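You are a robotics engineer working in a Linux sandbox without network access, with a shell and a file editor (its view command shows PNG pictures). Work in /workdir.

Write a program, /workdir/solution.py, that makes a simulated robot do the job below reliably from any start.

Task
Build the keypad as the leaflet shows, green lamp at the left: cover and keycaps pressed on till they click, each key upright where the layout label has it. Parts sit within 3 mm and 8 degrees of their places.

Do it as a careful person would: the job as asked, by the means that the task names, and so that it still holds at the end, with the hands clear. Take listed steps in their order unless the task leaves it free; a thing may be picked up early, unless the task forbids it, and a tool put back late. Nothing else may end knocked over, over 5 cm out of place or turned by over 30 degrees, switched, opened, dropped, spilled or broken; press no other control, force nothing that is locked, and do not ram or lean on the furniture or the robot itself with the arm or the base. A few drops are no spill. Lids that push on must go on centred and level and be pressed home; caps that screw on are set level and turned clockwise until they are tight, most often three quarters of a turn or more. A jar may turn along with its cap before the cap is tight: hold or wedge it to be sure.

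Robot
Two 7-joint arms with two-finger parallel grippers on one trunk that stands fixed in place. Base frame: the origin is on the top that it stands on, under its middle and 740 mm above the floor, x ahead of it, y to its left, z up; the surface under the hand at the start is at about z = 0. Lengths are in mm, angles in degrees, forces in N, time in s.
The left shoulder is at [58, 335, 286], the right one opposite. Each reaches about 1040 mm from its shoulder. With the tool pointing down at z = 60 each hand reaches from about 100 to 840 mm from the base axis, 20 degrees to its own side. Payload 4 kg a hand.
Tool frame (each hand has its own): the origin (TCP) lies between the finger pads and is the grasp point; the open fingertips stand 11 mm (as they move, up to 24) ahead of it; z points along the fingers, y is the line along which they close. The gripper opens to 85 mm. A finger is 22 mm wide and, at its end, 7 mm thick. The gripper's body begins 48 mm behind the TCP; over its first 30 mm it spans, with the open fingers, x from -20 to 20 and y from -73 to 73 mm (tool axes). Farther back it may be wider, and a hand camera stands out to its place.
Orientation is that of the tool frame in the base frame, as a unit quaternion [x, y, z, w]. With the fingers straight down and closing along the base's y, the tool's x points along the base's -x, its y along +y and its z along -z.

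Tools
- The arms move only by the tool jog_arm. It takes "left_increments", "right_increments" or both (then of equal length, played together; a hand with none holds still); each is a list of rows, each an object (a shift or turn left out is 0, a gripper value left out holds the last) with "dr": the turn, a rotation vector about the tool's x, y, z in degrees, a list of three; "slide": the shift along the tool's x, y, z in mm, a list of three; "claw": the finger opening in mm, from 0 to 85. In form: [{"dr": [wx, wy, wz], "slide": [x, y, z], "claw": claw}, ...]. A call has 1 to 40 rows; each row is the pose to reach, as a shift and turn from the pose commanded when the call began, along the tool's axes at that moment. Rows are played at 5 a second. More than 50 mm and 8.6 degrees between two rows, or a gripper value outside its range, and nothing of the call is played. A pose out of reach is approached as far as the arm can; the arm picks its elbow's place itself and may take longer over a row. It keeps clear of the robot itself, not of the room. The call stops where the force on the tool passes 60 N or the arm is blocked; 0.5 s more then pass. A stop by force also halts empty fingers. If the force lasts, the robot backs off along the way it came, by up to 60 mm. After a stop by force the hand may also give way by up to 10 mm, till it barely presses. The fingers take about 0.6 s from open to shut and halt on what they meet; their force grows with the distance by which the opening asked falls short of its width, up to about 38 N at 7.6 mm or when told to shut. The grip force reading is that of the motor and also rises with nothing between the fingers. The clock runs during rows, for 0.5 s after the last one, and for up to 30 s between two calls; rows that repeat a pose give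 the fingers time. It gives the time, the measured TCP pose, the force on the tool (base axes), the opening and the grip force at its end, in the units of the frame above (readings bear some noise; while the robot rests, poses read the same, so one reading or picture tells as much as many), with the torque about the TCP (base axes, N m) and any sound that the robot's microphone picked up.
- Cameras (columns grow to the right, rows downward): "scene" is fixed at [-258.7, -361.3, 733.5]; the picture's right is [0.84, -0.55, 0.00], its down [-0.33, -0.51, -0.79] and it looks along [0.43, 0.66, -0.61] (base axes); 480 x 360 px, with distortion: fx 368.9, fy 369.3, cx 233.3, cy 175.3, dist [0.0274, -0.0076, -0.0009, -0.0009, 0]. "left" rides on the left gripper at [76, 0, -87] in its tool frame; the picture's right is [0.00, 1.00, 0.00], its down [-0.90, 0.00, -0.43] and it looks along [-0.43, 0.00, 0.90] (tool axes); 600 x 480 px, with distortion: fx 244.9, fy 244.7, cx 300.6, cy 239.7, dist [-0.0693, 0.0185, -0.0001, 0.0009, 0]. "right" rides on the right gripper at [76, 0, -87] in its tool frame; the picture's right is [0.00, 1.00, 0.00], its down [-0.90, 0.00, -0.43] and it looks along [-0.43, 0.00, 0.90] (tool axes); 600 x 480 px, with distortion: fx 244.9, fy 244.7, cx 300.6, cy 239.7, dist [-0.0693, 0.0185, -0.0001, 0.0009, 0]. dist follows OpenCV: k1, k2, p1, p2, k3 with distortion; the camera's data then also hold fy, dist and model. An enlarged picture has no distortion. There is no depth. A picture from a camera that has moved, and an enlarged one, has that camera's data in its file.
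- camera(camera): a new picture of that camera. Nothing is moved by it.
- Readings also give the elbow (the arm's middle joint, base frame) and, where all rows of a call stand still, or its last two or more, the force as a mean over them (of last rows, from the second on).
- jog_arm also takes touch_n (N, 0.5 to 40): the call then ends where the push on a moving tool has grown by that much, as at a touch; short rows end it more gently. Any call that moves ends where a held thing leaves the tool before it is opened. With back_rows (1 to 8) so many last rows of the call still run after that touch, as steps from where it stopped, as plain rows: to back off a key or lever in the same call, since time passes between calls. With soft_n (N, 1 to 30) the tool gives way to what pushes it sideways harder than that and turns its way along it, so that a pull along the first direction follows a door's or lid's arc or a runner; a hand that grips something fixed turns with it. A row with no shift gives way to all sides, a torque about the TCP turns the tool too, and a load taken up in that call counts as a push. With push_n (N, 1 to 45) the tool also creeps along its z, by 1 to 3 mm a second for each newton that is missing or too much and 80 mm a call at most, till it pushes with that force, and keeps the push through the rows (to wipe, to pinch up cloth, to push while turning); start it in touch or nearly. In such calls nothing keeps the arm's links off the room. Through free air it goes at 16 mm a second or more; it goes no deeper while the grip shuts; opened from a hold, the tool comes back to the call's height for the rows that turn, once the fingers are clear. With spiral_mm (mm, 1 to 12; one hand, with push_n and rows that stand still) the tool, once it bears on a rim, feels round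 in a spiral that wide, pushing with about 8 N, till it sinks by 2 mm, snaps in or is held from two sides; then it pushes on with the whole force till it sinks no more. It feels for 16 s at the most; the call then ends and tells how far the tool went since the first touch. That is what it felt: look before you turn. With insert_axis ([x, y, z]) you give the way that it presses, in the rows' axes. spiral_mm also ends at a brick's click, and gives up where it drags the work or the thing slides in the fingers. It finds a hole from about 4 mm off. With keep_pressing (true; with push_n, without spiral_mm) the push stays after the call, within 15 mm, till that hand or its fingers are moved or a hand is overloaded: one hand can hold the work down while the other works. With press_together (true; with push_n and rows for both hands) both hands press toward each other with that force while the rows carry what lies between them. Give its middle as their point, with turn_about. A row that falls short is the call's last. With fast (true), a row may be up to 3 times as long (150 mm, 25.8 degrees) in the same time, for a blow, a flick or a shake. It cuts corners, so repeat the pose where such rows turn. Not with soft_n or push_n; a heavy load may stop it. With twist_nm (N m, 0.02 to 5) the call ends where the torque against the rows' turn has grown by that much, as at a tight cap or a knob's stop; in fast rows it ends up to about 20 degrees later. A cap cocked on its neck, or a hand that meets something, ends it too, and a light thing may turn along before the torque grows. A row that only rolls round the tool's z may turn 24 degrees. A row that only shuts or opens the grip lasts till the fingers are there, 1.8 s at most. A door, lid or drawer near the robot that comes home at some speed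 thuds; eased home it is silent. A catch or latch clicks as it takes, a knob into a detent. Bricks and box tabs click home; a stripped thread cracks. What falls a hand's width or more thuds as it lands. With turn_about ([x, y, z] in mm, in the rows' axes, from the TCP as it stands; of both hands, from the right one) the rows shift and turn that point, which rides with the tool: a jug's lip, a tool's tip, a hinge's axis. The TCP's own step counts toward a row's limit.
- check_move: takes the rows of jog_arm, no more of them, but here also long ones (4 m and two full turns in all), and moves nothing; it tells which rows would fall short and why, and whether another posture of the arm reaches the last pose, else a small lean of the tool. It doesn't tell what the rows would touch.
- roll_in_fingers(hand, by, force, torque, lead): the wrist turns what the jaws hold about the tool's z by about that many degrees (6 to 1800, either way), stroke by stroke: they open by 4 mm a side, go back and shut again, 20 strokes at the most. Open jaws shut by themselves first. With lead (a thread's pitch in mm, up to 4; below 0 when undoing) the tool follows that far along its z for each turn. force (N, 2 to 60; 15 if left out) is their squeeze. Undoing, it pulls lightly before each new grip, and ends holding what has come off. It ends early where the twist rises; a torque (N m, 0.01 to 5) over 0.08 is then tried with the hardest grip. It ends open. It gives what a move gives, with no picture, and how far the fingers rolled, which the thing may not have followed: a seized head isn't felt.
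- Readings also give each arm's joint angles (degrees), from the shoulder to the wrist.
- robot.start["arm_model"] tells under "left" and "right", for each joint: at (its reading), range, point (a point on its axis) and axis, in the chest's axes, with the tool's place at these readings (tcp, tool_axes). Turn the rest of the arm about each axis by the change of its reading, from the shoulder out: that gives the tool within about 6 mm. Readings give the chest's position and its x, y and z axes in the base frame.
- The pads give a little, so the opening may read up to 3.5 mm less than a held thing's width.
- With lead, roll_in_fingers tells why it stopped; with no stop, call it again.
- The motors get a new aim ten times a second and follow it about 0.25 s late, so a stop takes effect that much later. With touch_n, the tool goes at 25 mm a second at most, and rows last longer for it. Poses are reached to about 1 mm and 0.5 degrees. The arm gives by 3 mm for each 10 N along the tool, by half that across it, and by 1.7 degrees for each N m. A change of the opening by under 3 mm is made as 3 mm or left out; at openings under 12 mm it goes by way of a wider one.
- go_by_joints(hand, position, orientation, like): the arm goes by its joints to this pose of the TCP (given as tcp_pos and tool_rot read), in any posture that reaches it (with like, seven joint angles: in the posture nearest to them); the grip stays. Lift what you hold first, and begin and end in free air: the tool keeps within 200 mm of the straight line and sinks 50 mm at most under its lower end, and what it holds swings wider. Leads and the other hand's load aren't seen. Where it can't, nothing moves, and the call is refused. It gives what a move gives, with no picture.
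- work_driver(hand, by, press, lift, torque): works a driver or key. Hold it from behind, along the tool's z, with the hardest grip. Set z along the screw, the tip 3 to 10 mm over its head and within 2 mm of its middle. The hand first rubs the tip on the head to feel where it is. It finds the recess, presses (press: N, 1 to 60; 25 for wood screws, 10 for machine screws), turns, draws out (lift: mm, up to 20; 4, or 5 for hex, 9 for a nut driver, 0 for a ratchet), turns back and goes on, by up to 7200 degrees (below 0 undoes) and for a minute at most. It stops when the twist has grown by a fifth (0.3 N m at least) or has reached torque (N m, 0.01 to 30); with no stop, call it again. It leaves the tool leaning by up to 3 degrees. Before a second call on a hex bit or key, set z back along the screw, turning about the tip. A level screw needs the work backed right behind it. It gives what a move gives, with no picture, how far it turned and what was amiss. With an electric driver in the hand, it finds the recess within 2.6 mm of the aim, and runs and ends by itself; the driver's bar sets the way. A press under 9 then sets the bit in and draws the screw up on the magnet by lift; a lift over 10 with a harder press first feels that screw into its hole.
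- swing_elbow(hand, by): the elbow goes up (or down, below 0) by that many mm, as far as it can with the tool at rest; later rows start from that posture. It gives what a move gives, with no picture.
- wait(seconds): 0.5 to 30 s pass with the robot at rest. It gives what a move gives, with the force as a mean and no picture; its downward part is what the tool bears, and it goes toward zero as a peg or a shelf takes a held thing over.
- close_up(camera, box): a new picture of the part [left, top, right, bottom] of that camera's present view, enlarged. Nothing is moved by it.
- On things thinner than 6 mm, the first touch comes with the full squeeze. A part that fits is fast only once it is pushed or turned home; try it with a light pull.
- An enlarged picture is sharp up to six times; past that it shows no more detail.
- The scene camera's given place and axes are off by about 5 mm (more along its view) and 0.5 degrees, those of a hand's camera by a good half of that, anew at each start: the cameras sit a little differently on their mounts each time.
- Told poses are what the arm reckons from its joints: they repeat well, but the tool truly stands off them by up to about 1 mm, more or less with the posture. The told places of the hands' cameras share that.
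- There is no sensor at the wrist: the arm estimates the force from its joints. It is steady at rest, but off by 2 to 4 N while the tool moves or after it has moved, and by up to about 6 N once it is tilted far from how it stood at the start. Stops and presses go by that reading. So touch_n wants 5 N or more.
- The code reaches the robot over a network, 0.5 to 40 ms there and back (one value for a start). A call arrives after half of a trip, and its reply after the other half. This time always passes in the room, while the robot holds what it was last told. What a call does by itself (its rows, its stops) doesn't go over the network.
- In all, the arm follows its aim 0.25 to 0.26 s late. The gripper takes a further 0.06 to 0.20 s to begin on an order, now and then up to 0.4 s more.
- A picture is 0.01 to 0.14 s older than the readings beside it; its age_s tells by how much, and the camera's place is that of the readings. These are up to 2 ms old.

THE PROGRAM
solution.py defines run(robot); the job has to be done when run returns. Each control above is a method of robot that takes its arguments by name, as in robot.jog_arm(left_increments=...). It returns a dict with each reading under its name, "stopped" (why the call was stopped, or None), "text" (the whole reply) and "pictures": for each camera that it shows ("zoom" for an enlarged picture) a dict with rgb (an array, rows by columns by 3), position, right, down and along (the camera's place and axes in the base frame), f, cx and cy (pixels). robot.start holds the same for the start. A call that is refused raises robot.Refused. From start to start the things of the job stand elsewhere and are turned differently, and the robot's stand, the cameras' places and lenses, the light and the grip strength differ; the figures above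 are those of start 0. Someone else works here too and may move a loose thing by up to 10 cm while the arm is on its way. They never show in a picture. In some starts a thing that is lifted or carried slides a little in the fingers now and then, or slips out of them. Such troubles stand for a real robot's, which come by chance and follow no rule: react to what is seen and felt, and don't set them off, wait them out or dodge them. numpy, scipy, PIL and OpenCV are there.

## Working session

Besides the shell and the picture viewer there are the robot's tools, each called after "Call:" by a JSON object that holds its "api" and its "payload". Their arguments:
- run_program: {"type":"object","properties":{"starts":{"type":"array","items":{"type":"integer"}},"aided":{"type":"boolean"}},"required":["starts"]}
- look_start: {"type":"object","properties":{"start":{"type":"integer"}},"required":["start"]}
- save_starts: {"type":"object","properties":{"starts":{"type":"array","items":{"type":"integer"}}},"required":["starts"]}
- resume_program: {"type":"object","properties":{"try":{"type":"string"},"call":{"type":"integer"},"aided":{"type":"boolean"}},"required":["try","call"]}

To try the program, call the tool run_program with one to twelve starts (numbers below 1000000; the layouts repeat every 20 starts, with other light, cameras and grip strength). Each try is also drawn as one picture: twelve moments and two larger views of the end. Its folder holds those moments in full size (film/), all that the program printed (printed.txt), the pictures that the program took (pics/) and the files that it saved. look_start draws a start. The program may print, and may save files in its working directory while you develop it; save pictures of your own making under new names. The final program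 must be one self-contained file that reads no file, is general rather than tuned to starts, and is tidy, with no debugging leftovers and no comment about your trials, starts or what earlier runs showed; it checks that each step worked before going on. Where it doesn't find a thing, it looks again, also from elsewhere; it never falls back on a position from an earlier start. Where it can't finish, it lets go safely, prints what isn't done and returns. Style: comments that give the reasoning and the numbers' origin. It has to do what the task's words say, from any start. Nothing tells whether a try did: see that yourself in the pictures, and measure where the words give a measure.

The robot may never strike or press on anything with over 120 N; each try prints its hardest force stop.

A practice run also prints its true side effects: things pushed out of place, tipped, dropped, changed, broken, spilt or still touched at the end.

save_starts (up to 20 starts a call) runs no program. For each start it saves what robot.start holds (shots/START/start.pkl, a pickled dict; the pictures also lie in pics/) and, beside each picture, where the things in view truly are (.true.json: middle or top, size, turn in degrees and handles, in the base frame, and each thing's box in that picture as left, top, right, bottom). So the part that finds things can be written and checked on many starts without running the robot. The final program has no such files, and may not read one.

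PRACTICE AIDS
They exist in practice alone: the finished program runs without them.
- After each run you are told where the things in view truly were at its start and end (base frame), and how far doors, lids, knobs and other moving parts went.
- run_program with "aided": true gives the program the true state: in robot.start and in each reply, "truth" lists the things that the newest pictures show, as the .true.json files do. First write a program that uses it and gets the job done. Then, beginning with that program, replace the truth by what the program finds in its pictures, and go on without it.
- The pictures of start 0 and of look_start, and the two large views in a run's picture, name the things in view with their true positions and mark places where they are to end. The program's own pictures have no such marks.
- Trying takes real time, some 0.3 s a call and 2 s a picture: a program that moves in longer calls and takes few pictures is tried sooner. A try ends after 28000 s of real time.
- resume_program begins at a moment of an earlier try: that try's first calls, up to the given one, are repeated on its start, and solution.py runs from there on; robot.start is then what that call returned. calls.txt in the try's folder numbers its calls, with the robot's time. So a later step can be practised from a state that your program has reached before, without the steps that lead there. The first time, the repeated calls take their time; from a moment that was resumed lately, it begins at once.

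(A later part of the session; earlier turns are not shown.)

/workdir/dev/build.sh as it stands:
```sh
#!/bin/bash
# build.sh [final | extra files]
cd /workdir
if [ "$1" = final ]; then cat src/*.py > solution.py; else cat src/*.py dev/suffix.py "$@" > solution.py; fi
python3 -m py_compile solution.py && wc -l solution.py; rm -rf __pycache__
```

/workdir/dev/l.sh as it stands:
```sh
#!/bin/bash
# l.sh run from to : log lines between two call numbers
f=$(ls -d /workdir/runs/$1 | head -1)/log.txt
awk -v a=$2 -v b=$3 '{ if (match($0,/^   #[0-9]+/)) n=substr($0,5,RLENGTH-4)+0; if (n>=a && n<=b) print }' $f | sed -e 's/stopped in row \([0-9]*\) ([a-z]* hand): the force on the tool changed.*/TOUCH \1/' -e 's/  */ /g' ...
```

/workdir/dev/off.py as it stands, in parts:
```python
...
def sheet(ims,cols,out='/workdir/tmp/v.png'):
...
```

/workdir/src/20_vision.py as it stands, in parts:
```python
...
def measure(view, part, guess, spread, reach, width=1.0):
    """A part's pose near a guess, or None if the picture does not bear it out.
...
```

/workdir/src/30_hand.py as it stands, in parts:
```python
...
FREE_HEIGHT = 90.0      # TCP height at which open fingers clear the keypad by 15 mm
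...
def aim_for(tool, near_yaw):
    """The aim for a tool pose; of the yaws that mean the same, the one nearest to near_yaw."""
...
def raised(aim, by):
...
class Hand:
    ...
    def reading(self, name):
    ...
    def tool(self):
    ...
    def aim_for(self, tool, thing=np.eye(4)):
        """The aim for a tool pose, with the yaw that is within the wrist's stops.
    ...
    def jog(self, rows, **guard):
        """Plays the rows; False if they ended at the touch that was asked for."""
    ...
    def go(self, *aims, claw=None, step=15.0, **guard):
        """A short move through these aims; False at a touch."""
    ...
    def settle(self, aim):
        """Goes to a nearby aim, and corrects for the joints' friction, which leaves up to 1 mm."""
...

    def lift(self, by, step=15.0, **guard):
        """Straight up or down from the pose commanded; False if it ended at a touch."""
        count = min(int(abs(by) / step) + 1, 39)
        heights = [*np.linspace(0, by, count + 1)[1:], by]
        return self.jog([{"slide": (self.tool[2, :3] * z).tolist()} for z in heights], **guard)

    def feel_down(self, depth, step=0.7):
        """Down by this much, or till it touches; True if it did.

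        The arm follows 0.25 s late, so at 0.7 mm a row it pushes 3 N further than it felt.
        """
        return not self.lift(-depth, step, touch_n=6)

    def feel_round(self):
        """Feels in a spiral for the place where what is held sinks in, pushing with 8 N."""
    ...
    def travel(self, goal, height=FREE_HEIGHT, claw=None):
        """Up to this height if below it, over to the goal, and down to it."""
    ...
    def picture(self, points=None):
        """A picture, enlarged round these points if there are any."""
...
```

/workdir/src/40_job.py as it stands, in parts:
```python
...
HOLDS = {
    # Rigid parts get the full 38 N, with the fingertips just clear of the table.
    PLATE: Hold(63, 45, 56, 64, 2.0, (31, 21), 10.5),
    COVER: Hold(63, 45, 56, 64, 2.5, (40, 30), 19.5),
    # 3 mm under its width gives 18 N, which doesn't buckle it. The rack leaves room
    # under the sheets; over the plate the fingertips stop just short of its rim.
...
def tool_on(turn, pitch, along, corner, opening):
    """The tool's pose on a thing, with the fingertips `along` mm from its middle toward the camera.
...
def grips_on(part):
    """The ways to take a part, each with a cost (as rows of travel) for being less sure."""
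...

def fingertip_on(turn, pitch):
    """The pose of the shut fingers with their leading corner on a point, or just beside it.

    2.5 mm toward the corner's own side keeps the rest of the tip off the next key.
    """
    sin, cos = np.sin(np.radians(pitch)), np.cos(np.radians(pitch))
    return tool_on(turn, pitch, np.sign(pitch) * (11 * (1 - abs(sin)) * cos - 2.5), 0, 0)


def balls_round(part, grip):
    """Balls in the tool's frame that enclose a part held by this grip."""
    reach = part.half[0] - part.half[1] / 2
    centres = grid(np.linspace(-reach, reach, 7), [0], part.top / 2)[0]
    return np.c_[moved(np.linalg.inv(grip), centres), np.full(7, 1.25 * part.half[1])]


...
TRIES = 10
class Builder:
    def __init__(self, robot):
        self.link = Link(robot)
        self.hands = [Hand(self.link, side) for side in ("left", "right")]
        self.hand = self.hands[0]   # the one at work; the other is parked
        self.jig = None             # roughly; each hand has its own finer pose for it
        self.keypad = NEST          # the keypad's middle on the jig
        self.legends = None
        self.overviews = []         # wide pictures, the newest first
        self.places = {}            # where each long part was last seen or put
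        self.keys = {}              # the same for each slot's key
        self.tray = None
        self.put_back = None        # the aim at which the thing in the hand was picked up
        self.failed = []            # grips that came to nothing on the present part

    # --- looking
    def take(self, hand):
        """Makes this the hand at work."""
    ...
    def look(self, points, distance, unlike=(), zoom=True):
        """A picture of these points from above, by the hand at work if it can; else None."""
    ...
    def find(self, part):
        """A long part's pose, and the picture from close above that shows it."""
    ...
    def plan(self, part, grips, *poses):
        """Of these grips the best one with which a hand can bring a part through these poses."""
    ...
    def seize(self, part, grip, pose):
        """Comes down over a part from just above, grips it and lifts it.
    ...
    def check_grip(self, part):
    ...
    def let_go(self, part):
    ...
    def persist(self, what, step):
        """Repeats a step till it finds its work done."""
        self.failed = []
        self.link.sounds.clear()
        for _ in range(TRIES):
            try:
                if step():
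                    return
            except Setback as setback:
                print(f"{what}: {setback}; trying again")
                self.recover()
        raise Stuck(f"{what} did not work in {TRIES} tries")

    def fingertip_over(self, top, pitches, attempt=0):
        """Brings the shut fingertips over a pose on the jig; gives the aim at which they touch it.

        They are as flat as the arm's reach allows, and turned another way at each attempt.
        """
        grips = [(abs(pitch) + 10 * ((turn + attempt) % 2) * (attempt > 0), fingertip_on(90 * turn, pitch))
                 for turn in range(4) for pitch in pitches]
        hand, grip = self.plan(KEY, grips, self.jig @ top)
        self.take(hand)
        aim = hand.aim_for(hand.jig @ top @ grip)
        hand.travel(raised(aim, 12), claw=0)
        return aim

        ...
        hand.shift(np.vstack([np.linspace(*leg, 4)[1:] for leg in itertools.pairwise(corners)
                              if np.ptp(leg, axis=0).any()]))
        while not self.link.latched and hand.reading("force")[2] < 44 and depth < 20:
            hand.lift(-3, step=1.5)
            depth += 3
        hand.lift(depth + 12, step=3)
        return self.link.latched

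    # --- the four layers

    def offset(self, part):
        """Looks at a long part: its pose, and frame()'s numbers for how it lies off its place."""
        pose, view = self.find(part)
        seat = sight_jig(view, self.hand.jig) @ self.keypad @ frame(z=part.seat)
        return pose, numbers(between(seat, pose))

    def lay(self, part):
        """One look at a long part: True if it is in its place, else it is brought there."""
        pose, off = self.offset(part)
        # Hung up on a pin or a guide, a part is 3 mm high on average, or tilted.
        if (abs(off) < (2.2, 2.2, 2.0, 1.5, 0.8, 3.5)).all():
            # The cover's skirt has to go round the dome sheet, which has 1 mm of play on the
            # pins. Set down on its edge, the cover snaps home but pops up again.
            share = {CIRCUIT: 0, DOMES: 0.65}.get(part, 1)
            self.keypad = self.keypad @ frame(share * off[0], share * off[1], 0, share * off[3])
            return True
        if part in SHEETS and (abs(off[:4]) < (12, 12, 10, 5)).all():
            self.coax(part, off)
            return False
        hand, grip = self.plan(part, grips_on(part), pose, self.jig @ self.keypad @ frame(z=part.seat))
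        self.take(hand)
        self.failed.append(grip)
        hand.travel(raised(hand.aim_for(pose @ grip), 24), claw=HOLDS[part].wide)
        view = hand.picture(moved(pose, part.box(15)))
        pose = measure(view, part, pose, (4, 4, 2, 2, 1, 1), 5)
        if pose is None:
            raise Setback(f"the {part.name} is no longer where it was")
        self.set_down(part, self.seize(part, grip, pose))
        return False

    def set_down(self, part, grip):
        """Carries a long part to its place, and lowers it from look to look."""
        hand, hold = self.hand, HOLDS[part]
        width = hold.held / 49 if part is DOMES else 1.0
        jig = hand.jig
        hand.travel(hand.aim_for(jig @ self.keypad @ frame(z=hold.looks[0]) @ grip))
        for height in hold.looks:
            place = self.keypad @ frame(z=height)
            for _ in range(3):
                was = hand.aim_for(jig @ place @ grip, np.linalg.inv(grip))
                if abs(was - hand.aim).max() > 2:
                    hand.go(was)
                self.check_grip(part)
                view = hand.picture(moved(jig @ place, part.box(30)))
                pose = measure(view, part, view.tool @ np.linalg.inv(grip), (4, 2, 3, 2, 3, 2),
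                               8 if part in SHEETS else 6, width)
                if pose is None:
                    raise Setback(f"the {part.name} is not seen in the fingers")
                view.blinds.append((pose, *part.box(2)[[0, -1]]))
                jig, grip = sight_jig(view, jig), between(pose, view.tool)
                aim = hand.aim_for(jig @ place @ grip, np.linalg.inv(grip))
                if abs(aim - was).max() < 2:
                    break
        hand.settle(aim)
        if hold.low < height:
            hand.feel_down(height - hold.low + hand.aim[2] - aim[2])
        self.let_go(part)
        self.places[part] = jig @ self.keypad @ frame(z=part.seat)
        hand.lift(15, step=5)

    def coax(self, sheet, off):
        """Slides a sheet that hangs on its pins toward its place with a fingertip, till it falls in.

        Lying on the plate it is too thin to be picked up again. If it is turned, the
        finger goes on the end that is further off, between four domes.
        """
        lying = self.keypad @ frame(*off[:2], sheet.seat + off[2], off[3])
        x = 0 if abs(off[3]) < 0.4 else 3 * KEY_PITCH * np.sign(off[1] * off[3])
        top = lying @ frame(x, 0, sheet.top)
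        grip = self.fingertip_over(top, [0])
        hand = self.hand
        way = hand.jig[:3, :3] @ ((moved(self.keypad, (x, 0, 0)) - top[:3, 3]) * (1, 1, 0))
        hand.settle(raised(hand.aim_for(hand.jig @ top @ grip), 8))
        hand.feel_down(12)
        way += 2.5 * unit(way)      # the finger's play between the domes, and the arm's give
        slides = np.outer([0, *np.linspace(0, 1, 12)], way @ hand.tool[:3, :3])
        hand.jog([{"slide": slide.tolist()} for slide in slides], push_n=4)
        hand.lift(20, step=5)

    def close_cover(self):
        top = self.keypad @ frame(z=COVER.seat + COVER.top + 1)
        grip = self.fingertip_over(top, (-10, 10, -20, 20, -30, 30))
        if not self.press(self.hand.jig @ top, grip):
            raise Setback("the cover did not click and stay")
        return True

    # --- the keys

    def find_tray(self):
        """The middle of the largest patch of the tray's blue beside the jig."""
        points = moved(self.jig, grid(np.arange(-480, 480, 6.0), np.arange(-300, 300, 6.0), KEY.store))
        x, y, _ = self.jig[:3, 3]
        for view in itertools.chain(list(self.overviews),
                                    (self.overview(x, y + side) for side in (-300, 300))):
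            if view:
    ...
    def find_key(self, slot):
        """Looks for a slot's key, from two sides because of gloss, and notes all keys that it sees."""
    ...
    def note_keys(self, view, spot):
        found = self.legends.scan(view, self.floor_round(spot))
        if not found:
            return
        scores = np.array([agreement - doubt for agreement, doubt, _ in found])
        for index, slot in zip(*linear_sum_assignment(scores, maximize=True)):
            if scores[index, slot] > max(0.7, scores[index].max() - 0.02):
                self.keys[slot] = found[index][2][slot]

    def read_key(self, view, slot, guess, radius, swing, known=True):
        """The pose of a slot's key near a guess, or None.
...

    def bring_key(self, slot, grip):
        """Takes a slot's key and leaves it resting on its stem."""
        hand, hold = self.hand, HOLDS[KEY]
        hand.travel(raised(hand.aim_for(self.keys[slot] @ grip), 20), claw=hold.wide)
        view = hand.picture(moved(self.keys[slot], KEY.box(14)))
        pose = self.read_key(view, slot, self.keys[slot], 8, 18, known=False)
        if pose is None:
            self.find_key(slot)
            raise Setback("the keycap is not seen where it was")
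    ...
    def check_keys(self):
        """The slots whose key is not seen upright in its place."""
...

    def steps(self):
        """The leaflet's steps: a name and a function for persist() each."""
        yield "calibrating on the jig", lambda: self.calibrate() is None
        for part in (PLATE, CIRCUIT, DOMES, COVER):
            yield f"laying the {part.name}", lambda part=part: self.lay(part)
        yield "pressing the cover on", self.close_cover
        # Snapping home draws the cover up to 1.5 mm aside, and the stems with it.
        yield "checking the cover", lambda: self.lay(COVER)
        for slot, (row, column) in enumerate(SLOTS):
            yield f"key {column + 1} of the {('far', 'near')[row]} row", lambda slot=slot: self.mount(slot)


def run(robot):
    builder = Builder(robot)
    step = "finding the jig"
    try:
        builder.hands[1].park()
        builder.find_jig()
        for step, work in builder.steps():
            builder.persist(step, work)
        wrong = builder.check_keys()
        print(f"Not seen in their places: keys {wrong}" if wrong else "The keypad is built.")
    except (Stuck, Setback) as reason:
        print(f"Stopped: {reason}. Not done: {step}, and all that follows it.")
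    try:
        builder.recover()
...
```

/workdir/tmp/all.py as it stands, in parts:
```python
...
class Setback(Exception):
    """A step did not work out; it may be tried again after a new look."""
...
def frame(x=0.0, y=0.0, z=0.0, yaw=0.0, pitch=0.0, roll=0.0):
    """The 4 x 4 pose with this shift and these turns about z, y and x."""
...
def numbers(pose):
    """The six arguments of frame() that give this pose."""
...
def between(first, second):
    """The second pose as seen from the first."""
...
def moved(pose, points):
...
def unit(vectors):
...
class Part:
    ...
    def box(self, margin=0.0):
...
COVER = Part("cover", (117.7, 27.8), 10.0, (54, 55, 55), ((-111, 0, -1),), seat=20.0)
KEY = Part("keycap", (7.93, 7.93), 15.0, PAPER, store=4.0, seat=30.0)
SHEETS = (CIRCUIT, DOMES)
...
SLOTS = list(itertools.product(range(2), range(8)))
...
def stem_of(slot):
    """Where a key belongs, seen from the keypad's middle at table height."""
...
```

```bash
cd /workdir && python3 - <<'EOF'
def sub(f, a, b):
    s=open(f).read(); assert s.count(a)==1,(f,a,s.count(a)); open(f,'w').write(s.replace(a,b))
def cut(f, a, b, new):
    s=open(f).read(); i=s.index(a); j=s.index(b,i); open(f,'w').write(s[:i]+new+s[j:])
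H='src/30_hand.py'; J='src/40_job.py'
cut(H,'    def lift(self','    def feel_down','''    def shift(self, *corners, step, **guard):
        """On straight lines through these offsets from the pose commanded; False at a touch."""
        way = [np.zeros(3)]
        for corner in corners:
            count = int(np.linalg.norm(corner - way[-1]) / step) + 1
            way += list(np.linspace(way[-1], corner, count + 1)[1:])
        slides = np.array(way[1:] + way[-1:]) @ self.tool[:3, :3]
        return self.jog([{"slide": slide.tolist()} for slide in slides], **guard)

    def lift(self, by, step=15.0, **guard):
        return self.shift((0, 0, by), step=step, **guard)

''')
cut(J,'    def fingertip_over','    # --- the four layers','''    def fingertip_over(self, top, pitches=(0, -10, 10, -20, 20, -30, 30)):
        """Brings the shut fingertips over a pose on the jig; gives the aim at which they touch it.

        They stand as flat on it as the arm's reach allows.
        """
        grips = [(abs(pitch), fingertip_on(turn, pitch)) for turn in (0, 90, 180, 270) for pitch in pitches]
        hand, grip = self.plan(KEY, grips, self.jig @ top)
        self.take(hand)
        self.failed.append(grip)
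        aim = hand.aim_for(hand.jig @ top @ grip)
        # Where the hand is already, 12 mm clear the tops of the keys.
        near = np.linalg.norm((aim - hand.aim)[:2]) < 20
        hand.travel(raised(aim, 12), aim[2] + 12 if near else FREE_HEIGHT, claw=0)
        return aim

    def press(self, aim, drag=(0, 0)):
        """Presses down from this aim till something snaps home; True if it stays there.

        The arm gives 1 mm for 3 N, so the depth past the touch sets the force: 7 mm
        for about 20 N, then more, up to the 45 N that a push fit may need. On the
        way, at about 6 N, the fingertips draw the thing aside by `drag`.
        """
        hand, depth = self.hand, 7
        hand.go(raised(aim, 2), step=6)
        hand.shift((0, 0, -4.5), (*drag, -4.5), (*drag, -4.5), (*drag, -2 - depth), step=1.5)
        while not self.link.latched and hand.reading("force")[2] < 44 and depth < 20:
            hand.lift(-3, step=1.5)
            depth += 3
        hand.lift(depth + 12, step=3)
        return self.link.latched

''')
cut(J,'def fingertip_on','def balls_round','''def fingertip_on(turn, pitch):
    """The pose of the shut fingers with their tip on a point: its leading corner, if they lean."""
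    sin, cos = np.sin(np.radians(pitch)), np.cos(np.radians(pitch))
    return tool_on(turn, pitch, np.sign(pitch) * 11 * (1 - abs(sin)) * cos, 0, 0)


''')
cut(J,'''        if part in SHEETS and (abs(off[:4])''','    def set_down','''        if part in SHEETS and (abs(off[:4]) < (12, 12, 10, 5)).all():
            self.coax(part, off)
        else:
            self.carry(part, pose)
        return False

    def carry(self, part, pose):
        """Takes a long part where it was seen and lays it in its place."""
        hand, grip = self.plan(part, grips_on(part), pose, self.jig @ self.keypad @ frame(z=part.seat))
        self.take(hand)
        self.failed.append(grip)
        hand.travel(raised(hand.aim_for(pose @ grip), 24), claw=HOLDS[part].wide)
        pose = measure(hand.picture(moved(pose, part.box(15))), part, pose, (4, 4, 2, 2, 1, 1), 5)
        if pose is None:
            raise Setback(f"the {part.name} is no longer where it was")
        self.set_down(part, self.seize(part, grip, pose))

''')
cut(J,'''        grip = self.fingertip_over(top, [0])''','    # --- the keys','''        aim = self.fingertip_over(top, [0])
        hand = self.hand
        way = hand.jig[:3, :3] @ ((moved(self.keypad, (x, 0, 0)) - top[:3, 3]) * (1, 1, 0))
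        way += 2.5 * unit(way)      # the finger's play between the domes, and the arm's give
        hand.settle(raised(aim, 8))
        hand.feel_down(12)
        hand.shift((0, 0, 0), (0, 0, 0), way, step=np.linalg.norm(way) / 11, push_n=4)
        hand.lift(20, step=5)

    def close_cover(self):
        """Presses on the cover's middle till it clicks and stays.

        If its skirt bears on the dome sheet's edge, it pops up again. Drawing it 2 or
        3 mm to each side in turn lets the skirt drop round the sheet. Failing that,
        the cover is laid anew.
        """
        aim = self.fingertip_over(self.keypad @ frame(z=COVER.seat + COVER.top + 1))
        sides = [self.jig[:2, axis] * sign for axis in (1, 0) for sign in (1, -1)]
        if any(self.press(aim, drag) for drag in [(0, 0)] + [far * side for far in (2, 3) for side in sides]):
            return True
        self.carry(COVER, self.find(COVER)[0])
        return False

''')
sub(J,'''        scores = np.array([agreement - doubt for agreement, doubt, _ in found])
''','''        scores = np.array([agreement - doubt for agreement, doubt, _ in found])
        # From afar, other print can pass for a key: each close look in vain counts against a spot.
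        for slot, pose in self.looked_in_vain:
            scores[:, slot] -= [0.1 * (np.linalg.norm((poses[slot] - pose)[:2, 3]) < 10)
                                for _, _, poses in found]
''')
sub(J,'''        self.tray = None
''','''        self.looked_in_vain = []    # slots and poses at which their key was not seen from close by
        self.tray = None
''')
cut(J,'    def bring_key','    def steps(self)','''    def bring_key(self, slot):
        """Takes a slot's key and leaves it resting on its stem."""
        hold, place = HOLDS[KEY], self.keypad @ stem_of(slot)
        hand, grip = self.plan(KEY, grips_on(KEY), self.keys[slot], self.jig @ place)
        self.take(hand)
        self.failed.append(grip)
        hand.travel(raised(hand.aim_for(self.keys[slot] @ grip), 20),
                    claw=hold.loose if self.on_stem(slot) else hold.wide)
        view = hand.picture(moved(self.keys[slot], KEY.box(14)))
        pose = self.read_key(view, slot, self.keys[slot], 8, 18, known=False)
        if pose is None:
            self.looked_in_vain.append((slot, self.keys[slot]))
            self.find_key(slot)
            raise Setback("the keycap is not seen where it was")
        grip = self.seize(KEY, grip, pose)

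        hover = hand.jig @ place @ frame(z=hold.looks[0] - KEY.seat)
        hand.travel(hand.aim_for(hover @ grip))
        self.check_grip(KEY)
        view = hand.picture(moved(hover, KEY.box(14)))
        pose = self.read_key(view, slot, view.tool @ np.linalg.inv(grip), 6, 12)
        if pose is not None:    # else gloss hides it; the fingers' opening tells that it is there
            grip = between(pose, view.tool)
        low = raised(hand.aim_for(hover @ grip), hold.low - hold.looks[0])
        hand.settle(raised(low, 7))
        # The socket takes the stem from 2 mm off. Further off, the key bears on
        # the stem's top 4 mm too early, and has to feel its way on.
        if hand.feel_down(hand.aim[2] - low[2]) and hand.aim[2] > low[2] + 1.5:
            hand.feel_round()
            if hand.aim[2] > low[2] + 3:
                raise Setback("the keycap does not go onto its stem")
        self.let_go(KEY)
        self.keys[slot] = hand.jig @ place @ frame(z=1)
        hand.lift(18, step=6)

    def on_stem(self, slot):
        """Whether a slot's key was last seen or put on its stem."""
        off = numbers(between(self.jig @ self.keypad @ stem_of(slot), self.keys[slot]))
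        return (abs(off[:4]) < (5, 5, 5, 12)).all()

    def missing(self, slots, view=None):
        """Those slots whose key is not seen upright on its stem, in this view nor in three more."""
        aims = []
        while True:
            if view:
                keypad = self.hand.jig @ self.keypad @ frame(z=0.5)
                slots = [slot for slot in slots
                         if self.read_key(view, slot, keypad @ stem_of(slot), 4, 12) is None]
            if not slots or len(aims) == 3:
                return slots
            view = self.look(moved(self.jig @ self.keypad @ frame(z=KEY.seat), COVER.box(10)), 150, aims)
            aims.append(self.hand.aim)

    def mount(self, slot):
        """Brings a slot's key if it is not on its stem yet, looks at it there and presses it home.

        At every third try, a key that is on its stem but has not clicked is set on it anew.
        """
        if slot not in self.keys:
            self.find_key(slot)
        view = None
        if not self.on_stem(slot) or (self.tries % 3 == 0 and not self.link.latched):
            self.bring_key(slot)
            view = self.hand.picture(moved(self.keys[slot], KEY.box(14)))
        if self.missing([slot], view):
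            self.find_key(slot)
            raise Setback("the keycap is not seen on its stem")
        if not self.press(self.fingertip_over(self.keypad @ stem_of(slot) @ frame(z=KEY.top + 1))):
            raise Setback("the keycap did not click and stay")
        return True

''')
sub(J,'''        for _ in range(TRIES):
            try:''','''        for self.tries in range(1, TRIES + 1):
            try:''')
sub(J,'''        self.failed = []            # grips that came to nothing on the present part
''','''        self.tries = 0              # how often the present step has been begun ...
        self.failed = []            # ... and the grips that have been used for it
''')
sub(J,'''builder.check_keys()''','''builder.missing(range(len(SLOTS)))''')
EOF
sed -n '/def coax/,/def close_cover/p' src/40_job.py
```

```text
    def coax(self, sheet, off):
        """Slides a sheet that hangs on its pins toward its place with a fingertip, till it falls in.

        Lying on the plate it is too thin to be picked up again. If it is turned, the
        finger goes on the end that is further off, between four domes.
        """
        lying = self.keypad @ frame(*off[:2], sheet.seat + off[2], off[3])
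        x = 0 if abs(off[3]) < 0.4 else 3 * KEY_PITCH * np.sign(off[1] * off[3])
        top = lying @ frame(x, 0, sheet.top)
        aim = self.fingertip_over(top, [0])
        hand = self.hand
        way = hand.jig[:3, :3] @ ((moved(self.keypad, (x, 0, 0)) - top[:3, 3]) * (1, 1, 0))
        way += 2.5 * unit(way)      # the finger's play between the domes, and the arm's give
        hand.settle(raised(aim, 8))
        hand.feel_down(12)
        hand.shift((0, 0, 0), (0, 0, 0), way, step=np.linalg.norm(way) / 11, push_n=4)
        hand.lift(20, step=5)

    def close_cover(self):
```

```bash
cd /workdir && dev/build.sh && python3 tmp/e2.py 2>&1 | cut -c1-260 | head -8
```

```text
1566 solution.py
0 ov lr lr lr lr | jig lr | bac l- l-20 | cir l- l-20 | dom l- l-20 | cov lr l-20 tray lr {'l-12': 11, 'l-22': 1} margin0 [np.float64(37.0), np.float64(54.0)]
1 ov lr lr lr lr | jig lr | bac l- l-20 | cir l- l-20 | dom l- l-20 | cov lr l-20 tray lr {'l-12': 12} margin0 [np.float64(-11.0), np.float64(43.0)]
2 ov lr lr lr lr | jig lr | cir lr l-20 | dom lr l-20 | cov lr l-20 tray lr {'l-12': 12, 'l10': 1} margin0 [np.float64(-31.0), np.float64(11.0)]
3 ov lr lr lr lr | jig lr | bac l- l-20 | cir l- l-20 | dom l- l-20 | cov lr l-20 tray lr {'l-12': 12} margin0 [np.float64(-2.0), np.float64(49.0)]
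4 ov lr lr lr lr | jig lr | bac l- l-20 | cir l- l-20 | dom l- l-20 | cov lr l-20 tray lr {'l-12': 12} margin0 [np.float64(4.0), np.float64(59.0)]
5 ov lr lr lr lr | jig lr | bac lr l-20 | cir lr l-20 | dom lr l-20 | cov lr l-20 tray lr {'l-12': 4, 'l10': 5, 'l20': 2, 'r-32': 1} margin0 [np.float64(30.0), np.float64(34.0)]
6 ov lr lr lr lr | jig lr | bac l- l-20 | cir l- l-20 | dom l- l-20 | cov lr l-20 tray lr {'l-12': 12} margin0 [np.float64(35.0), np.float64(63.0)]
7 ov lr lr lr lr | jig lr | bac lr r-20 | cir lr l-20 | dom lr l-20 | cov lr l-20 tray lr {'l-12': 2, 'l10': 5, 'l20': 3, 'r-32': 2} margin0 [np.float64(53.0), np.float64(42.0)]
```

Call:
{"api": "run_program", "payload": {"starts": [19,28], "aided": true}}

```text
start 19: the program ran to its end; ended at 862 s after 501 calls; force stops 0; side effects: none; picture: runs/044_start19/film.png
truly, at the start (base frame, mm): keypad back plate middle [236.0, 504.0, 7.0], turned -55.0 degrees; keypad circuit sheet middle [432.0, 530.0, 28.0], turned -91.0 degrees; rubber dome sheet middle [350.0, 534.0, 31.0], turned -89.0 degrees; keypad cover middle [442.0, 264.0, 8.0], turned 96.0 degrees; keycap middle [244.0, -158.0, 12.0], turned -93.0 degrees; keycap middle [197.0, -157.0, 12.0], turned -88.0 degrees; keycap middle [295.0, -159.0, 12.0], turned -90.0 degrees; keycap middle [200.0, -53.0, 12.0], turned -96.0 degrees; keycap middle [344.0, -163.0, 12.0], turned -90.0 degrees; keycap middle [299.0, -61.0, 12.0], turned -87.0 degrees; keycap middle [296.0, -111.0, 12.0], turned -90.0 degrees; keycap middle [198.0, -103.0, 12.0], turned -93.0 degrees; keycap middle [251.0, -6.0, 12.0], turned -88.0 degrees; keycap middle [350.0, -11.0, 12.0], turned -90.0 degrees; keycap middle [249.0, -107.0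, 12.0], turned -96.0 degrees; keycap middle [203.0, -4.0, 12.0], turned -92.0 degrees
truly, at the end (base frame, mm): keypad back plate middle [326.0, 231.0, 19.0], turned -90.0 degrees; keypad cover middle [326.0, 237.0, 28.0], turned -90.0 degrees; keycap middle [340.0, 331.0, 38.0], turned -90.0 degrees; keycap middle [340.0, 304.0, 38.0], turned -89.0 degrees; keycap middle [339.0, 277.0, 38.0], turned -90.0 degrees; keycap middle [339.0, 250.0, 38.0], turned -89.0 degrees; keycap middle [339.0, 223.0, 38.0], turned -89.0 degrees; keycap middle [339.0, 196.0, 38.0], turned -89.0 degrees; keycap middle [339.0, 169.0, 38.0], turned -90.0 degrees; keycap middle [338.0, 142.0, 38.0], turned -90.0 degrees; keycap middle [313.0, 331.0, 38.0], turned -87.0 degrees; keycap middle [313.0, 304.0, 38.0], turned -90.0 degrees; keycap middle [312.0, 277.0, 38.0], turned -90.0 degrees; keycap middle [312.0, 250.0, 38.0], turned -89.0 degrees; keycap middle [312.0, 223.0, 38.0], turned -89.0 degrees; keycap middle [312.0, 196.0, 38.0], turned -88.0 degrees
#498 The keypad is built.
calls 501 real s 1547

start 28: the program ran to its end; ended at 745 s after 469 calls; force stops 0; side effects: none; picture: runs/044_start28/film.png
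truly, at the start (base frame, mm): keypad back plate middle [11.0, 683.0, 7.0], turned 68.0 degrees; keypad circuit sheet middle [382.0, 830.0, 28.0], turned -91.0 degrees; rubber dome sheet middle [300.0, 834.0, 31.0], turned -89.0 degrees; keypad cover middle [386.0, 538.0, 8.0], turned -86.0 degrees; keycap middle [238.0, 144.0, 12.0], turned -99.0 degrees; keycap middle [191.0, 150.0, 12.0], turned -93.0 degrees; keycap middle [289.0, 138.0, 12.0], turned -96.0 degrees; keycap middle [204.0, 253.0, 12.0], turned -101.0 degrees; keycap middle [336.0, 130.0, 12.0], turned -96.0 degrees; keycap middle [302.0, 236.0, 12.0], turned -93.0 degrees; keycap middle [294.0, 186.0, 12.0], turned -95.0 degrees; keycap middle [197.0, 203.0, 12.0], turned -99.0 degrees; keycap middle [260.0, 295.0, 12.0], turned -94.0 degrees; keycap middle [358.0, 280.0, 12.0], turned -95.0 degrees; keycap middle [248.0, 194.0, 12.0], turned -102.0 degrees; keycap middle [212.0, 301.0, 12.0], turned -98.0 degrees
truly, at the end (base frame, mm): keypad back plate middle [276.0, 531.0, 19.0], turned -90.0 degrees; keypad circuit sheet middle [276.0, 538.0, 20.0], turned -90.0 degrees; rubber dome sheet middle [276.0, 538.0, 24.0], turned -90.0 degrees; keypad cover middle [276.0, 537.0, 28.0], turned -90.0 degrees; keycap middle [289.0, 632.0, 38.0], turned -91.0 degrees; keycap middle [289.0, 605.0, 38.0], turned -91.0 degrees; keycap middle [289.0, 578.0, 38.0], turned -90.0 degrees; keycap middle [289.0, 551.0, 38.0], turned -90.0 degrees; keycap middle [289.0, 524.0, 38.0], turned -91.0 degrees; keycap middle [289.0, 497.0, 38.0], turned -88.0 degrees; keycap middle [289.0, 470.0, 38.0], turned -90.0 degrees; keycap middle [289.0, 443.0, 38.0], turned -90.0 degrees; keycap middle [262.0,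 632.0, 38.0], turned -90.0 degrees; keycap middle [262.0, 605.0, 38.0], turned -89.0 degrees; keycap middle [262.0, 578.0, 38.0], turned -91.0 degrees; keycap middle [262.0, 551.0, 38.0], turned -91.0 degrees
#225 key 5 of the far row: the keycap is not seen where it was; trying again
#467 The keypad is built.
calls 469 real s 1164
```

```bash
cd /workdir; dev/l.sh 044_start19 0 40 230; grep -c pop runs/044*/log.txt
```

```text
 #1 camera 
 #2 camera 
 #3 t=1.6 r swing_elbow [ 446.7 -108.4 319.2 -360. 0. ] F [0.1, -0.2, -1.9] w 85.2 0.1 j [17, 20, -19, 81, 6, 80, 144] right hand out of reach, approached as far as the arm can: row 1
 #4 t=5.0 r 14 [ 443.1 -479.1 326. -87.74 9.08] F [1.2, 0.5, -1.4] w 85.2 0.1 j [-21, 17, 9, 84, -10, 85, 123] 
 #5 t=8.3 r 14 [ 200.6 -729.8 299.9 -179.77 -0.11] F [-0.3, 1.1, -1.0] w 85.2 0.1 j [-43, 18, 38, 89, -11, 76, 83] 
 #6 t=10.0 r swing_elbow [ 200.8 -730. 300.4 -179.77 -0.23] F [-0.1, -0.6, -1.8] w 85.2 0.1 j [-62, 16, 11, 88, -3, 76, 74] right hand out of reach, approached as far as the arm can: row 1
 #7 t=11.1 l 3 [376.7 263.8 380. -0.11 -0.11] F [1.5, -1.8, 0.4] w 85.2 0.2 j [122, -32, 70, 93, 30, 97, 129] 
 #8 t=18.3 l go_by_joints [ 480.9 241.9 379.6 -191.71 0. ] F [0.5, -1.5, -1.1] w 85.2 0.0 j [14, 16, 2, 74, -1, 90, 1] 
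 #9 t=20.2 l 7 [ 351.2 311.3 298.9 -194.99 -15.67] F [1.0, -2.3, 0.1] w 85.2 0.0 j [9, 10, 3, 98, 2, 86, 9] 
 #10 camera 
 measure jig 8 [293.57 237.28 0.16 89.71 0.15 -0.31] ('vs guess', array([ 1.28, 0.43, 0.16, -0.29, 0.15, -0.31])) 
 measure jig 8 [293.58 237.29 0.17 89.71 0.16 -0.32] ('vs guess', array([ 0.01, -0. , 0.01, 0. , 0.01, -0.01])) 
== calibrating on the jig
 #11 t=22.4 l 7 [ 293.9 237.1 152.4 -180.32 -16.32] F [1.3, 0.5, -1.3] w 85.2 0.0 j [16, 18, 0, 121, -6, 57, -12] 
 #12 close_up [60, 0, 539, 383]
 measure jig 8 [294.37 237.18 -0.22 89.64 0.2 -0.08] ('vs guess', array([-0.11, -0.8 , -0.22, -0.36, 0.2 , -0.08])) 
 measure jig 8 [294.37 237.19 -0.22 89.64 0.21 -0.09] ('vs guess', array([ 0.01, -0. , -0. , 0. , 0.01, -0. ])) 
 #13 t=24.9 l 9 [ 302.7 263.3 129.9 -127.54 -3.13] F [0.1, -1.6, -1.0] w 85.2 0.2 j [21, 11, 11, 135, -8, 36, -56] 
 #14 t=27.2 l 9 [311.4 290. 108.4 -74.92 10.05] F [1.0, -1.3, -0.9] w 85.2 0.1 j [41, 18, 27, 134, 1, 35, -120] 
 #15 close_up [171, 58, 433, 268]
 #16 t=30.7 l 15 [ 303.3 336.8 99.2 -176.33 -3.67] F [1.3, -1.2, -1.0] w 85.2 0.1 j [-6, 17, -5, 136, 2, 30, -4] 
 #17 t=34.0 l 14 [ 294.5 379.5 90.2 -269.86 -15.94] F [0.0, -1.2, -0.5] w 85.2 0.0 j [-4, 20, -15, 142, 45, 30, 38] 
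 #18 close_up [125, 20, 475, 299]
 #19 t=36.5 l 8 [ 394. 217.6 95.8 -317.91 -14.38] F [1.4, -0.1, -1.1] w 85.2 0.0 j [7, 28, -30, 126, 50, 37, 61] 
 #20 t=37.7 l swing_elbow [ 393.8 218.1 96.1 -317.91 -14.38] F [0.8, 0.1, -1.0] w 85.2 0.1 j [14, 26, -22, 126, 45, 34, 66] left hand out of reach, approached as far as the arm can: row 1
 #21 t=39.8 l 8 [ 307.8 124.3 126.1 -359.89 -15.87] F [1.3, -1.0, -0.6] w 85.2 0.0 j [22, 18, -36, 134, 50, 32, 81] 
 #22 t=41.3 l swing_elbow [ 307.9 124.3 125.8 -359.89 -15.87] F [1.4, -1.4, -0.8] w 85.2 0.0 j [43, 15, -10, 135, 37, 26, 94] left hand out of reach, approached as far as the arm can: row 1
 #23 close_up [149, 15, 455, 260]
 #24 t=44.7 l 14 [ 314.4 203.1 92.6 -285. 22.08] F [1.3, -1.2, -0.9] w 85.2 0.1 j [-17, 26, -25, 134, -25, 27, 122] 
 #25 t=46.1 l swing_elbow [ 313.8 202.1 92.6 -285.05 21.97] F [1.7, -1.8, -0.9] w 85.2 0.0 j [-1, 24, -5, 135, -40, 32, 137] left hand out of reach, approached as far as the arm can: row 1
 #26 close_up [169, 64, 431, 274]
 #27 t=48.8 l 10 [ 320.6 221.8 122.6 -228.97 -4.77] F [0.2, -1.9, -0.6] w 85.2 0.1 j [60, 21, 46, 129, -18, 42, 47] 
 #28 t=49.9 l swing_elbow [ 320.8 221.6 122.6 -228.97 -4.67] F [1.3, -1.6, -1.0] w 85.2 0.1 j [54, 19, 37, 129, -14, 41, 42] left hand out of reach, approached as far as the arm can: row 1
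 #29 t=52.2 l 9 [ 326.8 236.3 147.9 -179.97 -28.24] F [2.2, -1.4, -1.0] w 85.2 0.2 j [42, 35, 44, 108, -23, 77, 14] 
 #30 t=53.5 l swing_elbow [ 326.2 237. 147.7 -179.97 -28.24] F [1.3, -0.9, -1.7] w 85.2 0.0 j [34, 32, 31, 108, -18, 74, 7] left hand out of reach, approached as far as the arm can: row 1
 #31 close_up [43, 0, 555, 410]
 calibrate [-1.97 1.45 1.11 -0.28 0.27 0.07] [324.21 238.33 0. -90.02 0. 0. ]
 #32 t=55.4 l swing_elbow [ 326.1 236.9 147.6 -179.97 -28.24] F [1.0, -1.5, -1.0] w 85.2 0.0 j [27, 30, 20, 108, -14, 72, 1] left hand out of reach, approached as far as the arm can: row 1
 #33 t=57.1 l 6 [ 234. 238.8 90.2 -180.06 -28.13] F [0.5, -1.2, -0.9] w 85.2 0.2 j [29, 30, 18, 127, -17, 53, 2] 
 #34 close_up [72, 0, 537, 372]
== laying the back plate
 measure back plate 8 [232.96 508.98 -0.18 124.85 -0.33 0.22] ('vs guess', array([ 1.57, 1.07, -0.18, -1.15, -0.33, 0.22])) [([236.0, 504.0, 7.0], -55.0, 0, [0.0, 15.0])]
 measure back plate 8 [232.85 509.08 -0.37 124.84 -0.38 0.37] ('vs guess', array([ 0.15, 0.04, -0.19, -0.01, -0.05, 0.15])) [([236.0, 504.0, 7.0], -55.0, 0, [0.0, 15.0])]
 #35 t=60.1 l 9 [ 223.7 504.1 124.1 -149.85 -15.83] F [1.7, -2.0, -1.6] w 85.2 0.1 j [-15, 22, 36, 127, -10, 51, 28] 
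 #36 t=61.4 l swing_elbow [ 224.1 503.9 124.1 -149.88 -15.81] F [1.5, -1.3, -1.7] w 85.2 0.0 j [-24, 21, 23, 126, -5, 50, 21] left hand out of reach, approached as far as the arm can: row 1
 #37 close_up [87, 0, 517, 343]
 measure back plate 8 [230.59 509.01 0.29 -54.79 -0.2 0.46] ('vs guess', array([-1.24, -1.9 , 0.64, 0.37, -0.59, 0.83])) [([236.0, 504.0, 7.0], -55.0, 0, [0.0, 15.0])]
 measure back plate 8 [230.55 509.1 0.32 -54.75 -0.28 0.54] ('vs guess', array([-0.09, 0.02, 0.03, 0.03, -0.08, 0.07])) [([236.0, 504.0, 7.0], -55.0, 0, [0.0, 15.0])]
 sight_jig [ 0.97 -1.07 0.4 -0.08]
 #38 t=63.6 l 8 [ 213.3 524.7 107.4 -102.42 -18.09] F [0.6, -1.3, -1.5] w 63.2 0.0 j [-35, 26, 32, 125, -21, 53, 5] 
 #39 t=64.8 l swing_elbow [ 213.5 524.9 107.5 -102.5 -18.01] F [0.5, -1.2, -0.5] w 63.2 0.1 j [-45, 25, 18, 125, -16, 51, -3] left hand out of reach, approached as far as the arm can: row 1
 #40 t=66.9 l 8 [203.6 546. 48.2 -54.44 -19.99] F [1.2, -0.4, -0.5] w 63.2 0.1 j [-59, 34, 22, 132, -43, 40, -8] 
runs/044_start19/log.txt:2
runs/044_start28/log.txt:0
```

```bash
cd /workdir && awk '/== pressing the cover/,/== key 3 of the far/' runs/044_start28/log.txt | sed -e 's/stopped in row \([0-9]*\) ([a-z]* hand): the force on the tool changed.*/TOUCH \1/' -e 's/  */ /g' | cut -c1-220
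```

```text
== pressing the cover on
 #130 t=194.4 l 5 [ 276.8 537. 66.8 -359.54 0.11] F [-0.3, -1.3, 0.2] w 0.0 27.4 j [-31, 26, 16, 133, -17, 24, -118] 
 #131 t=195.6 l 3 [276. 537.5 57.2 -0.11 -0.34] F [-0.7, 0.0, 0.8] w 0.0 27.4 j [-33, 27, 14, 133, -19, 21, -116] 
 #132 t=198.3 l 11 [276.4 537.9 54.8 -0.11 -0.34] F [-1.5, -2.5, 16.0] w 0.0 28.0 j [-34, 28, 14, 133, -19, 21, -116] 
 #133 t=199.7 l 4 [ 276. 537.7 53.5 -360. -0.34] F [-4.0, -3.0, 21.9] w 0.0 28.1 j [-34, 28, 14, 134, -20, 20, -115] heard: snap
 #134 t=202.7 l 9 [275. 537.8 67.3 -0.11 -0.34] F [0.3, -1.1, 0.2] w 0.0 27.5 j [-32, 25, 16, 133, -18, 24, -116] 
== checking the cover
 #135 t=204.3 l 5 [ 338.1 537.1 96.7 -359.79 10.21] F [-1.8, -1.6, 0.1] w 85.3 0.1 j [-15, 30, 23, 115, -8, 46, -138] 
 #136 close_up [67, 0, 527, 368]
 measure cover 8 [275.75 537.34 19.47 -89.83 -0.67 0.03] ('vs guess', array([-0.04, -0.11, -1.17, 0. , 0.08, 0.04])) [([276.0, 537.0, 28.0], -90.0, 0, [20.0, 36.0])]
 measure cover 8 [275.74 537.27 19.46 -89.83 -0.62 0.04] ('vs guess', array([ 0.07, -0.01, -0.01, -0. , 0.06, 0.01])) [([276.0, 537.0, 28.0], -90.0, 0, [20.0, 36.0])]
 sight_jig [ 0.21 0.14 -0.03 -0.03]
== key 1 of the far row
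 #137 t=206.5 l 8 [304. 323.3 150.8 -45.12 15.71] F [0.0, -0.8, 0.0] w 85.3 0.0 j [22, 15, 12, 126, 7, 52, -150] 
 #138 t=208.6 l 8 [273.8 109.5 202.2 -90.14 22.1 ] F [-0.2, -0.8, 1.3] w 85.3 0.2 j [51, 21, -8, 106, 14, 73, -156] 
 #139 close_up [165, 62, 433, 277]
 keys {0: [238, 144, 4, -98], 1: [191, 150, 4, -94], 2: [289, 138, 4, -97], 3: [204, 252, 4, -102], 4: [336, 129, 4, -96], 5: [302, 235, 4, -93], 6: [294, 186, 4, -96], 7: [197, 203, 4, -99], 8: [260, 294, 4, -92], 9: [3
 #140 t=215.9 l 9 [ 256.7 127.8 141.2 -142.52 3.66] F [-0.6, -1.6, 0.2] w 32.1 0.1 j [32, 13, -21, 130, 13, 39, -100] 
 #141 t=218.0 l 8 [ 240.7 144.6 56.6 -188.55 -12.33] F [0.6, -0.8, 0.1] w 31.6 0.1 j [16, 33, -31, 130, 18, 32, -51] 
 #142 t=219.9 l swing_elbow [ 240.5 144.9 56.8 -188.43 -12.32] F [-2.0, -1.3, -0.7] w 31.6 0.0 j [37, 29, -2, 131, -10, 32, -21] left hand out of reach, approached as far as the arm can: row 1
 #143 close_up [242, 198, 360, 292]
 read 0 0.90 other 0.63 [238.83 144.43 4. -99.78 0. 0. ] vs guess [-0.24 0.67 -1.53] [([238.0, 144.0, 12.0], -99.0, 0, [4.0, 19.0])]
 #144 t=222.5 l 9 [ 241.5 144.1 36.5 -190.02 -11.74] F [-1.7, -1.8, -0.4] w 31.6 0.0 j [37, 32, -3, 131, -10, 27, -20] 
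 #145 t=223.8 l 2 [ 241.5 144.1 36.5 -190.02 -11.74] F [-1.6, -1.9, -0.2] w 16.8 37.8 j [37, 32, -3, 131, -10, 27, -20] 
 #146 t=225.4 l 5 [ 241.5 144.1 48.9 -190.02 -11.74] F [-1.7, -0.7, -0.6] w 16.8 37.6 j [37, 30, -2, 131, -9, 29, -20] 
 #147 t=228.7 l 14 [ 290.3 632.2 74.7 -179.68 -12.05] F [-1.7, -2.2, 1.3] w 16.8 37.8 j [-35, 35, 15, 110, 1, 44, 47] 
 #148 close_up [237, 216, 363, 316]
 read 0 0.86 other 0.56 [287.38 632.66 42.22 -89.53 0.26 -0.05] vs guess [-0.33 -0.06 0.15] [([287.0, 632.0, 50.0], -89.0, 0, [42.0, 57.0])]
 #149 t=229.8 l 2 [ 291.3 631.3 71.4 -179.63 -12.17] F [-0.2, -0.3, -0.1] w 16.8 38.3 j [-35, 35, 15, 110, 0, 44, 48] 
 #150 t=230.7 l 2 [ 291.9 632.2 71.2 -180.15 -11.93] F [-0.7, -1.6, 0.1] w 16.8 38.0 j [-35, 35, 15, 110, 1, 43, 48] 
 #151 t=231.6 l 2 [ 291.2 631.3 71.4 -180.2 -12.17] F [-1.3, -0.9, 0.3] w 16.8 37.7 j [-35, 35, 15, 110, 1, 44, 48] 
 #152 t=232.5 l 2 [ 291.5 631.8 72.3 -179.68 -11.93] F [-0.4, -0.9, -0.4] w 16.8 37.8 j [-35, 35, 15, 110, 1, 43, 47] 
 #153 t=235.7 l 13 [ 292.1 631.5 65.5 -179.68 -11.93] F [-1.7, -0.5, -0.1] w 16.8 37.8 j [-35, 36, 15, 110, 0, 42, 47] TOUCH 13
 #154 t=236.8 l 2 [ 292.2 631.5 65.5 -179.68 -11.93] F [-1.7, -0.5, 0.0] w 22.4 0.1 j [-35, 36, 15, 110, 0, 42, 47] 
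 #155 t=238.3 l 5 [ 292.2 631.8 83.9 -179.68 -11.93] F [-2.7, -0.6, -0.2] w 22.4 0.1 j [-35, 34, 15, 110, 1, 45, 47] 
 #156 close_up [240, 200, 358, 294]
 read 0 0.93 other 0.66 [288.09 632.12 30.5 -89.56 0. 0. ] vs guess [-0.09 -0.68 0.24] [([289.0, 632.0, 39.0], -91.0, 0, [31.0, 46.0])]
 #157 t=240.0 l 5 [ 288.7 631.8 82.2 -179.77 0.23] F [-0.3, -0.7, 0.1] w 0.0 27.1 j [-47, 29, 8, 118, -7, 34, 60] 
 #158 t=241.1 l 3 [ 288.6 632.1 72.3 -179.77 -0.46] F [-0.3, -1.5, 1.1] w 0.0 26.8 j [-47, 30, 8, 118, -7, 33, 60] 
 #159 t=243.8 l 11 [ 289.1 632.7 69.4 -179.66 -0.34] F [-1.5, -2.5, 12.9] w 0.0 28.1 j [-47, 31, 8, 118, -7, 32, 60] 
 #160 t=245.1 l 4 [ 289.1 632.5 68.5 -179.77 -0.34] F [-2.9, -5.4, 18.1] w 0.0 28.1 j [-47, 31, 8, 118, -7, 32, 60] heard: snap
 #161 t=247.4 l 9 [ 288.5 632.6 81.9 -179.77 -0.34] F [-1.1, -1.1, -0.9] w 0.0 27.0 j [-47, 29, 8, 117, -6, 34, 59] 
== key 2 of the far row
 #162 t=250.2 l 9 [ 273. 369.2 101.9 -228.19 -11.72] F [-0.2, 0.2, 0.5] w 32.1 0.1 j [1, 17, 0, 138, 15, 34, 33] 
 #163 t=252.3 l 8 [ 190.1 146.8 57. -273.65 -12.1 ] F [-0.2, -1.5, 0.2] w 32.1 0.0 j [50, 28, -16, 136, 27, 30, 3] 
 #164 close_up [239, 199, 356, 293]
 read 1 0.92 other 0.78 [191.56 149.63 4. -93.81 0. 0. ] vs guess [ 0.19 0.43 -0.26] [([191.0, 150.0, 12.0], -93.0, 0, [4.0, 19.0])]
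 #165 t=254.9 l 9 [ 192.2 146.8 36.1 -273.62 -11.95] F [0.0, -1.8, 1.3] w 32.1 0.0 j [53, 32, -13, 138, 31, 25, -1] 
 #166 t=256.2 l 2 [ 192.2 146.8 36.2 -273.62 -11.95] F [0.1, -1.8, 1.6] w 16.8 38.3 j [53, 32, -13, 138, 31, 25, -1] 
 #167 t=257.8 l 5 [ 192.7 146.4 47.9 -273.62 -11.95] F [-0.5, -0.8, -0.7] w 16.8 37.9 j [51, 30, -15, 137, 29, 28, 1] 
 #168 t=260.3 l 9 [ 311.2 375.9 100.8 -264.52 -12.2 ] F [-0.3, -0.9, -0.1] w 16.8 37.8 j [-2, 18, -8, 137, 29, 31, 54] 
 #169 t=262.4 l 8 [ 289.2 601.2 72.5 -269.84 -12.02] F [0.2, -1.4, 1.2] w 16.8 38.0 j [-45, 26, -3, 131, 34, 18, 100] 
 #170 close_up [238, 222, 362, 321]
 read 1 0.93 other 0.73 [289.58 604.43 40.31 -89.16 0.02 0.02] vs guess [-0.41 0.38 0.67] [([289.0, 605.0, 48.0], -90.0, 0, [40.0, 56.0])]
 #171 t=263.5 l 2 [ 287.7 601.6 71.3 -270.33 -11.94] F [-0.2, -1.9, 1.2] w 16.8 37.9 j [-45, 26, -3, 131, 35, 18, 100] 
 #172 t=264.4 l 2 [ 288.7 602.2 70.3 -270.33 -11.94] F [-0.9, -2.3, 1.1] w 16.8 37.8 j [-45, 26, -3, 131, 35, 18, 100] 
 #173 t=265.3 l 2 [ 288.8 602.1 72. -270.33 -11.94] F [-1.2, -2.3, 1.0] w 16.8 37.7 j [-45, 26, -3, 131, 34, 18, 100] 
 #174 t=266.2 l 2 [ 288.5 601.8 70.8 -270.82 -11.86] F [-1.7, -2.3, 1.2] w 16.8 38.3 j [-45, 26, -3, 131, 35, 18, 100] 
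 #175 t=268.9 l 11 [ 288.4 601.3 65.7 -270.84 -12.02] F [0.3, -2.1, 3.5] w 16.8 37.9 j [-44, 27, -2, 131, 36, 16, 100] 
 #176 t=270.0 l 2 [ 288.3 601.3 64.1 -270.83 -11.94] F [0.1, -1.6, 0.6] w 22.4 0.1 j [-44, 27, -2, 131, 36, 16, 99] 
 #177 t=271.6 l 5 [ 288.6 601.6 81.8 -270.84 -12.02] F [-1.1, -0.7, 0.7] w 22.4 0.0 j [-47, 25, -5, 130, 33, 20, 102] 
 #178 close_up [239, 201, 358, 296]
 read 1 0.95 other 0.76 [288.79 605.04 30.5 -90.2 0. 0. ] vs guess [-0.01 -0.08 -0.39] [([289.0, 605.0, 39.0], -91.0, 0, [31.0, 46.0])]
 #179 t=273.2 l 5 [ 288.6 604.9 83. -269.68 0.16] F [1.3, -1.6, -0.9] w 0.0 26.9 j [-66, 29, -21, 120, 18, 34, 122] 
 #180 t=274.3 l 3 [ 288.7 605.3 71.9 -269.68 0.08] F [-0.7, -0.8, 0.5] w 0.0 26.8 j [-65, 31, -20, 121, 19, 31, 121] 
 #181 t=277.0 l 11 [ 289.2 605.5 68.8 -269.68 -0.08] F [-1.5, -2.9, 14.8] w 0.0 27.3 j [-65, 31, -20, 121, 20, 31, 121] heard: snap
 #182 t=279.1 l 8 [ 288.6 604.9 81.5 -269.68 0.08] F [-0.5, -1.7, -0.8] w 0.0 27.2 j [-66, 29, -21, 120, 19, 33, 122] 
== key 3 of the far row
```

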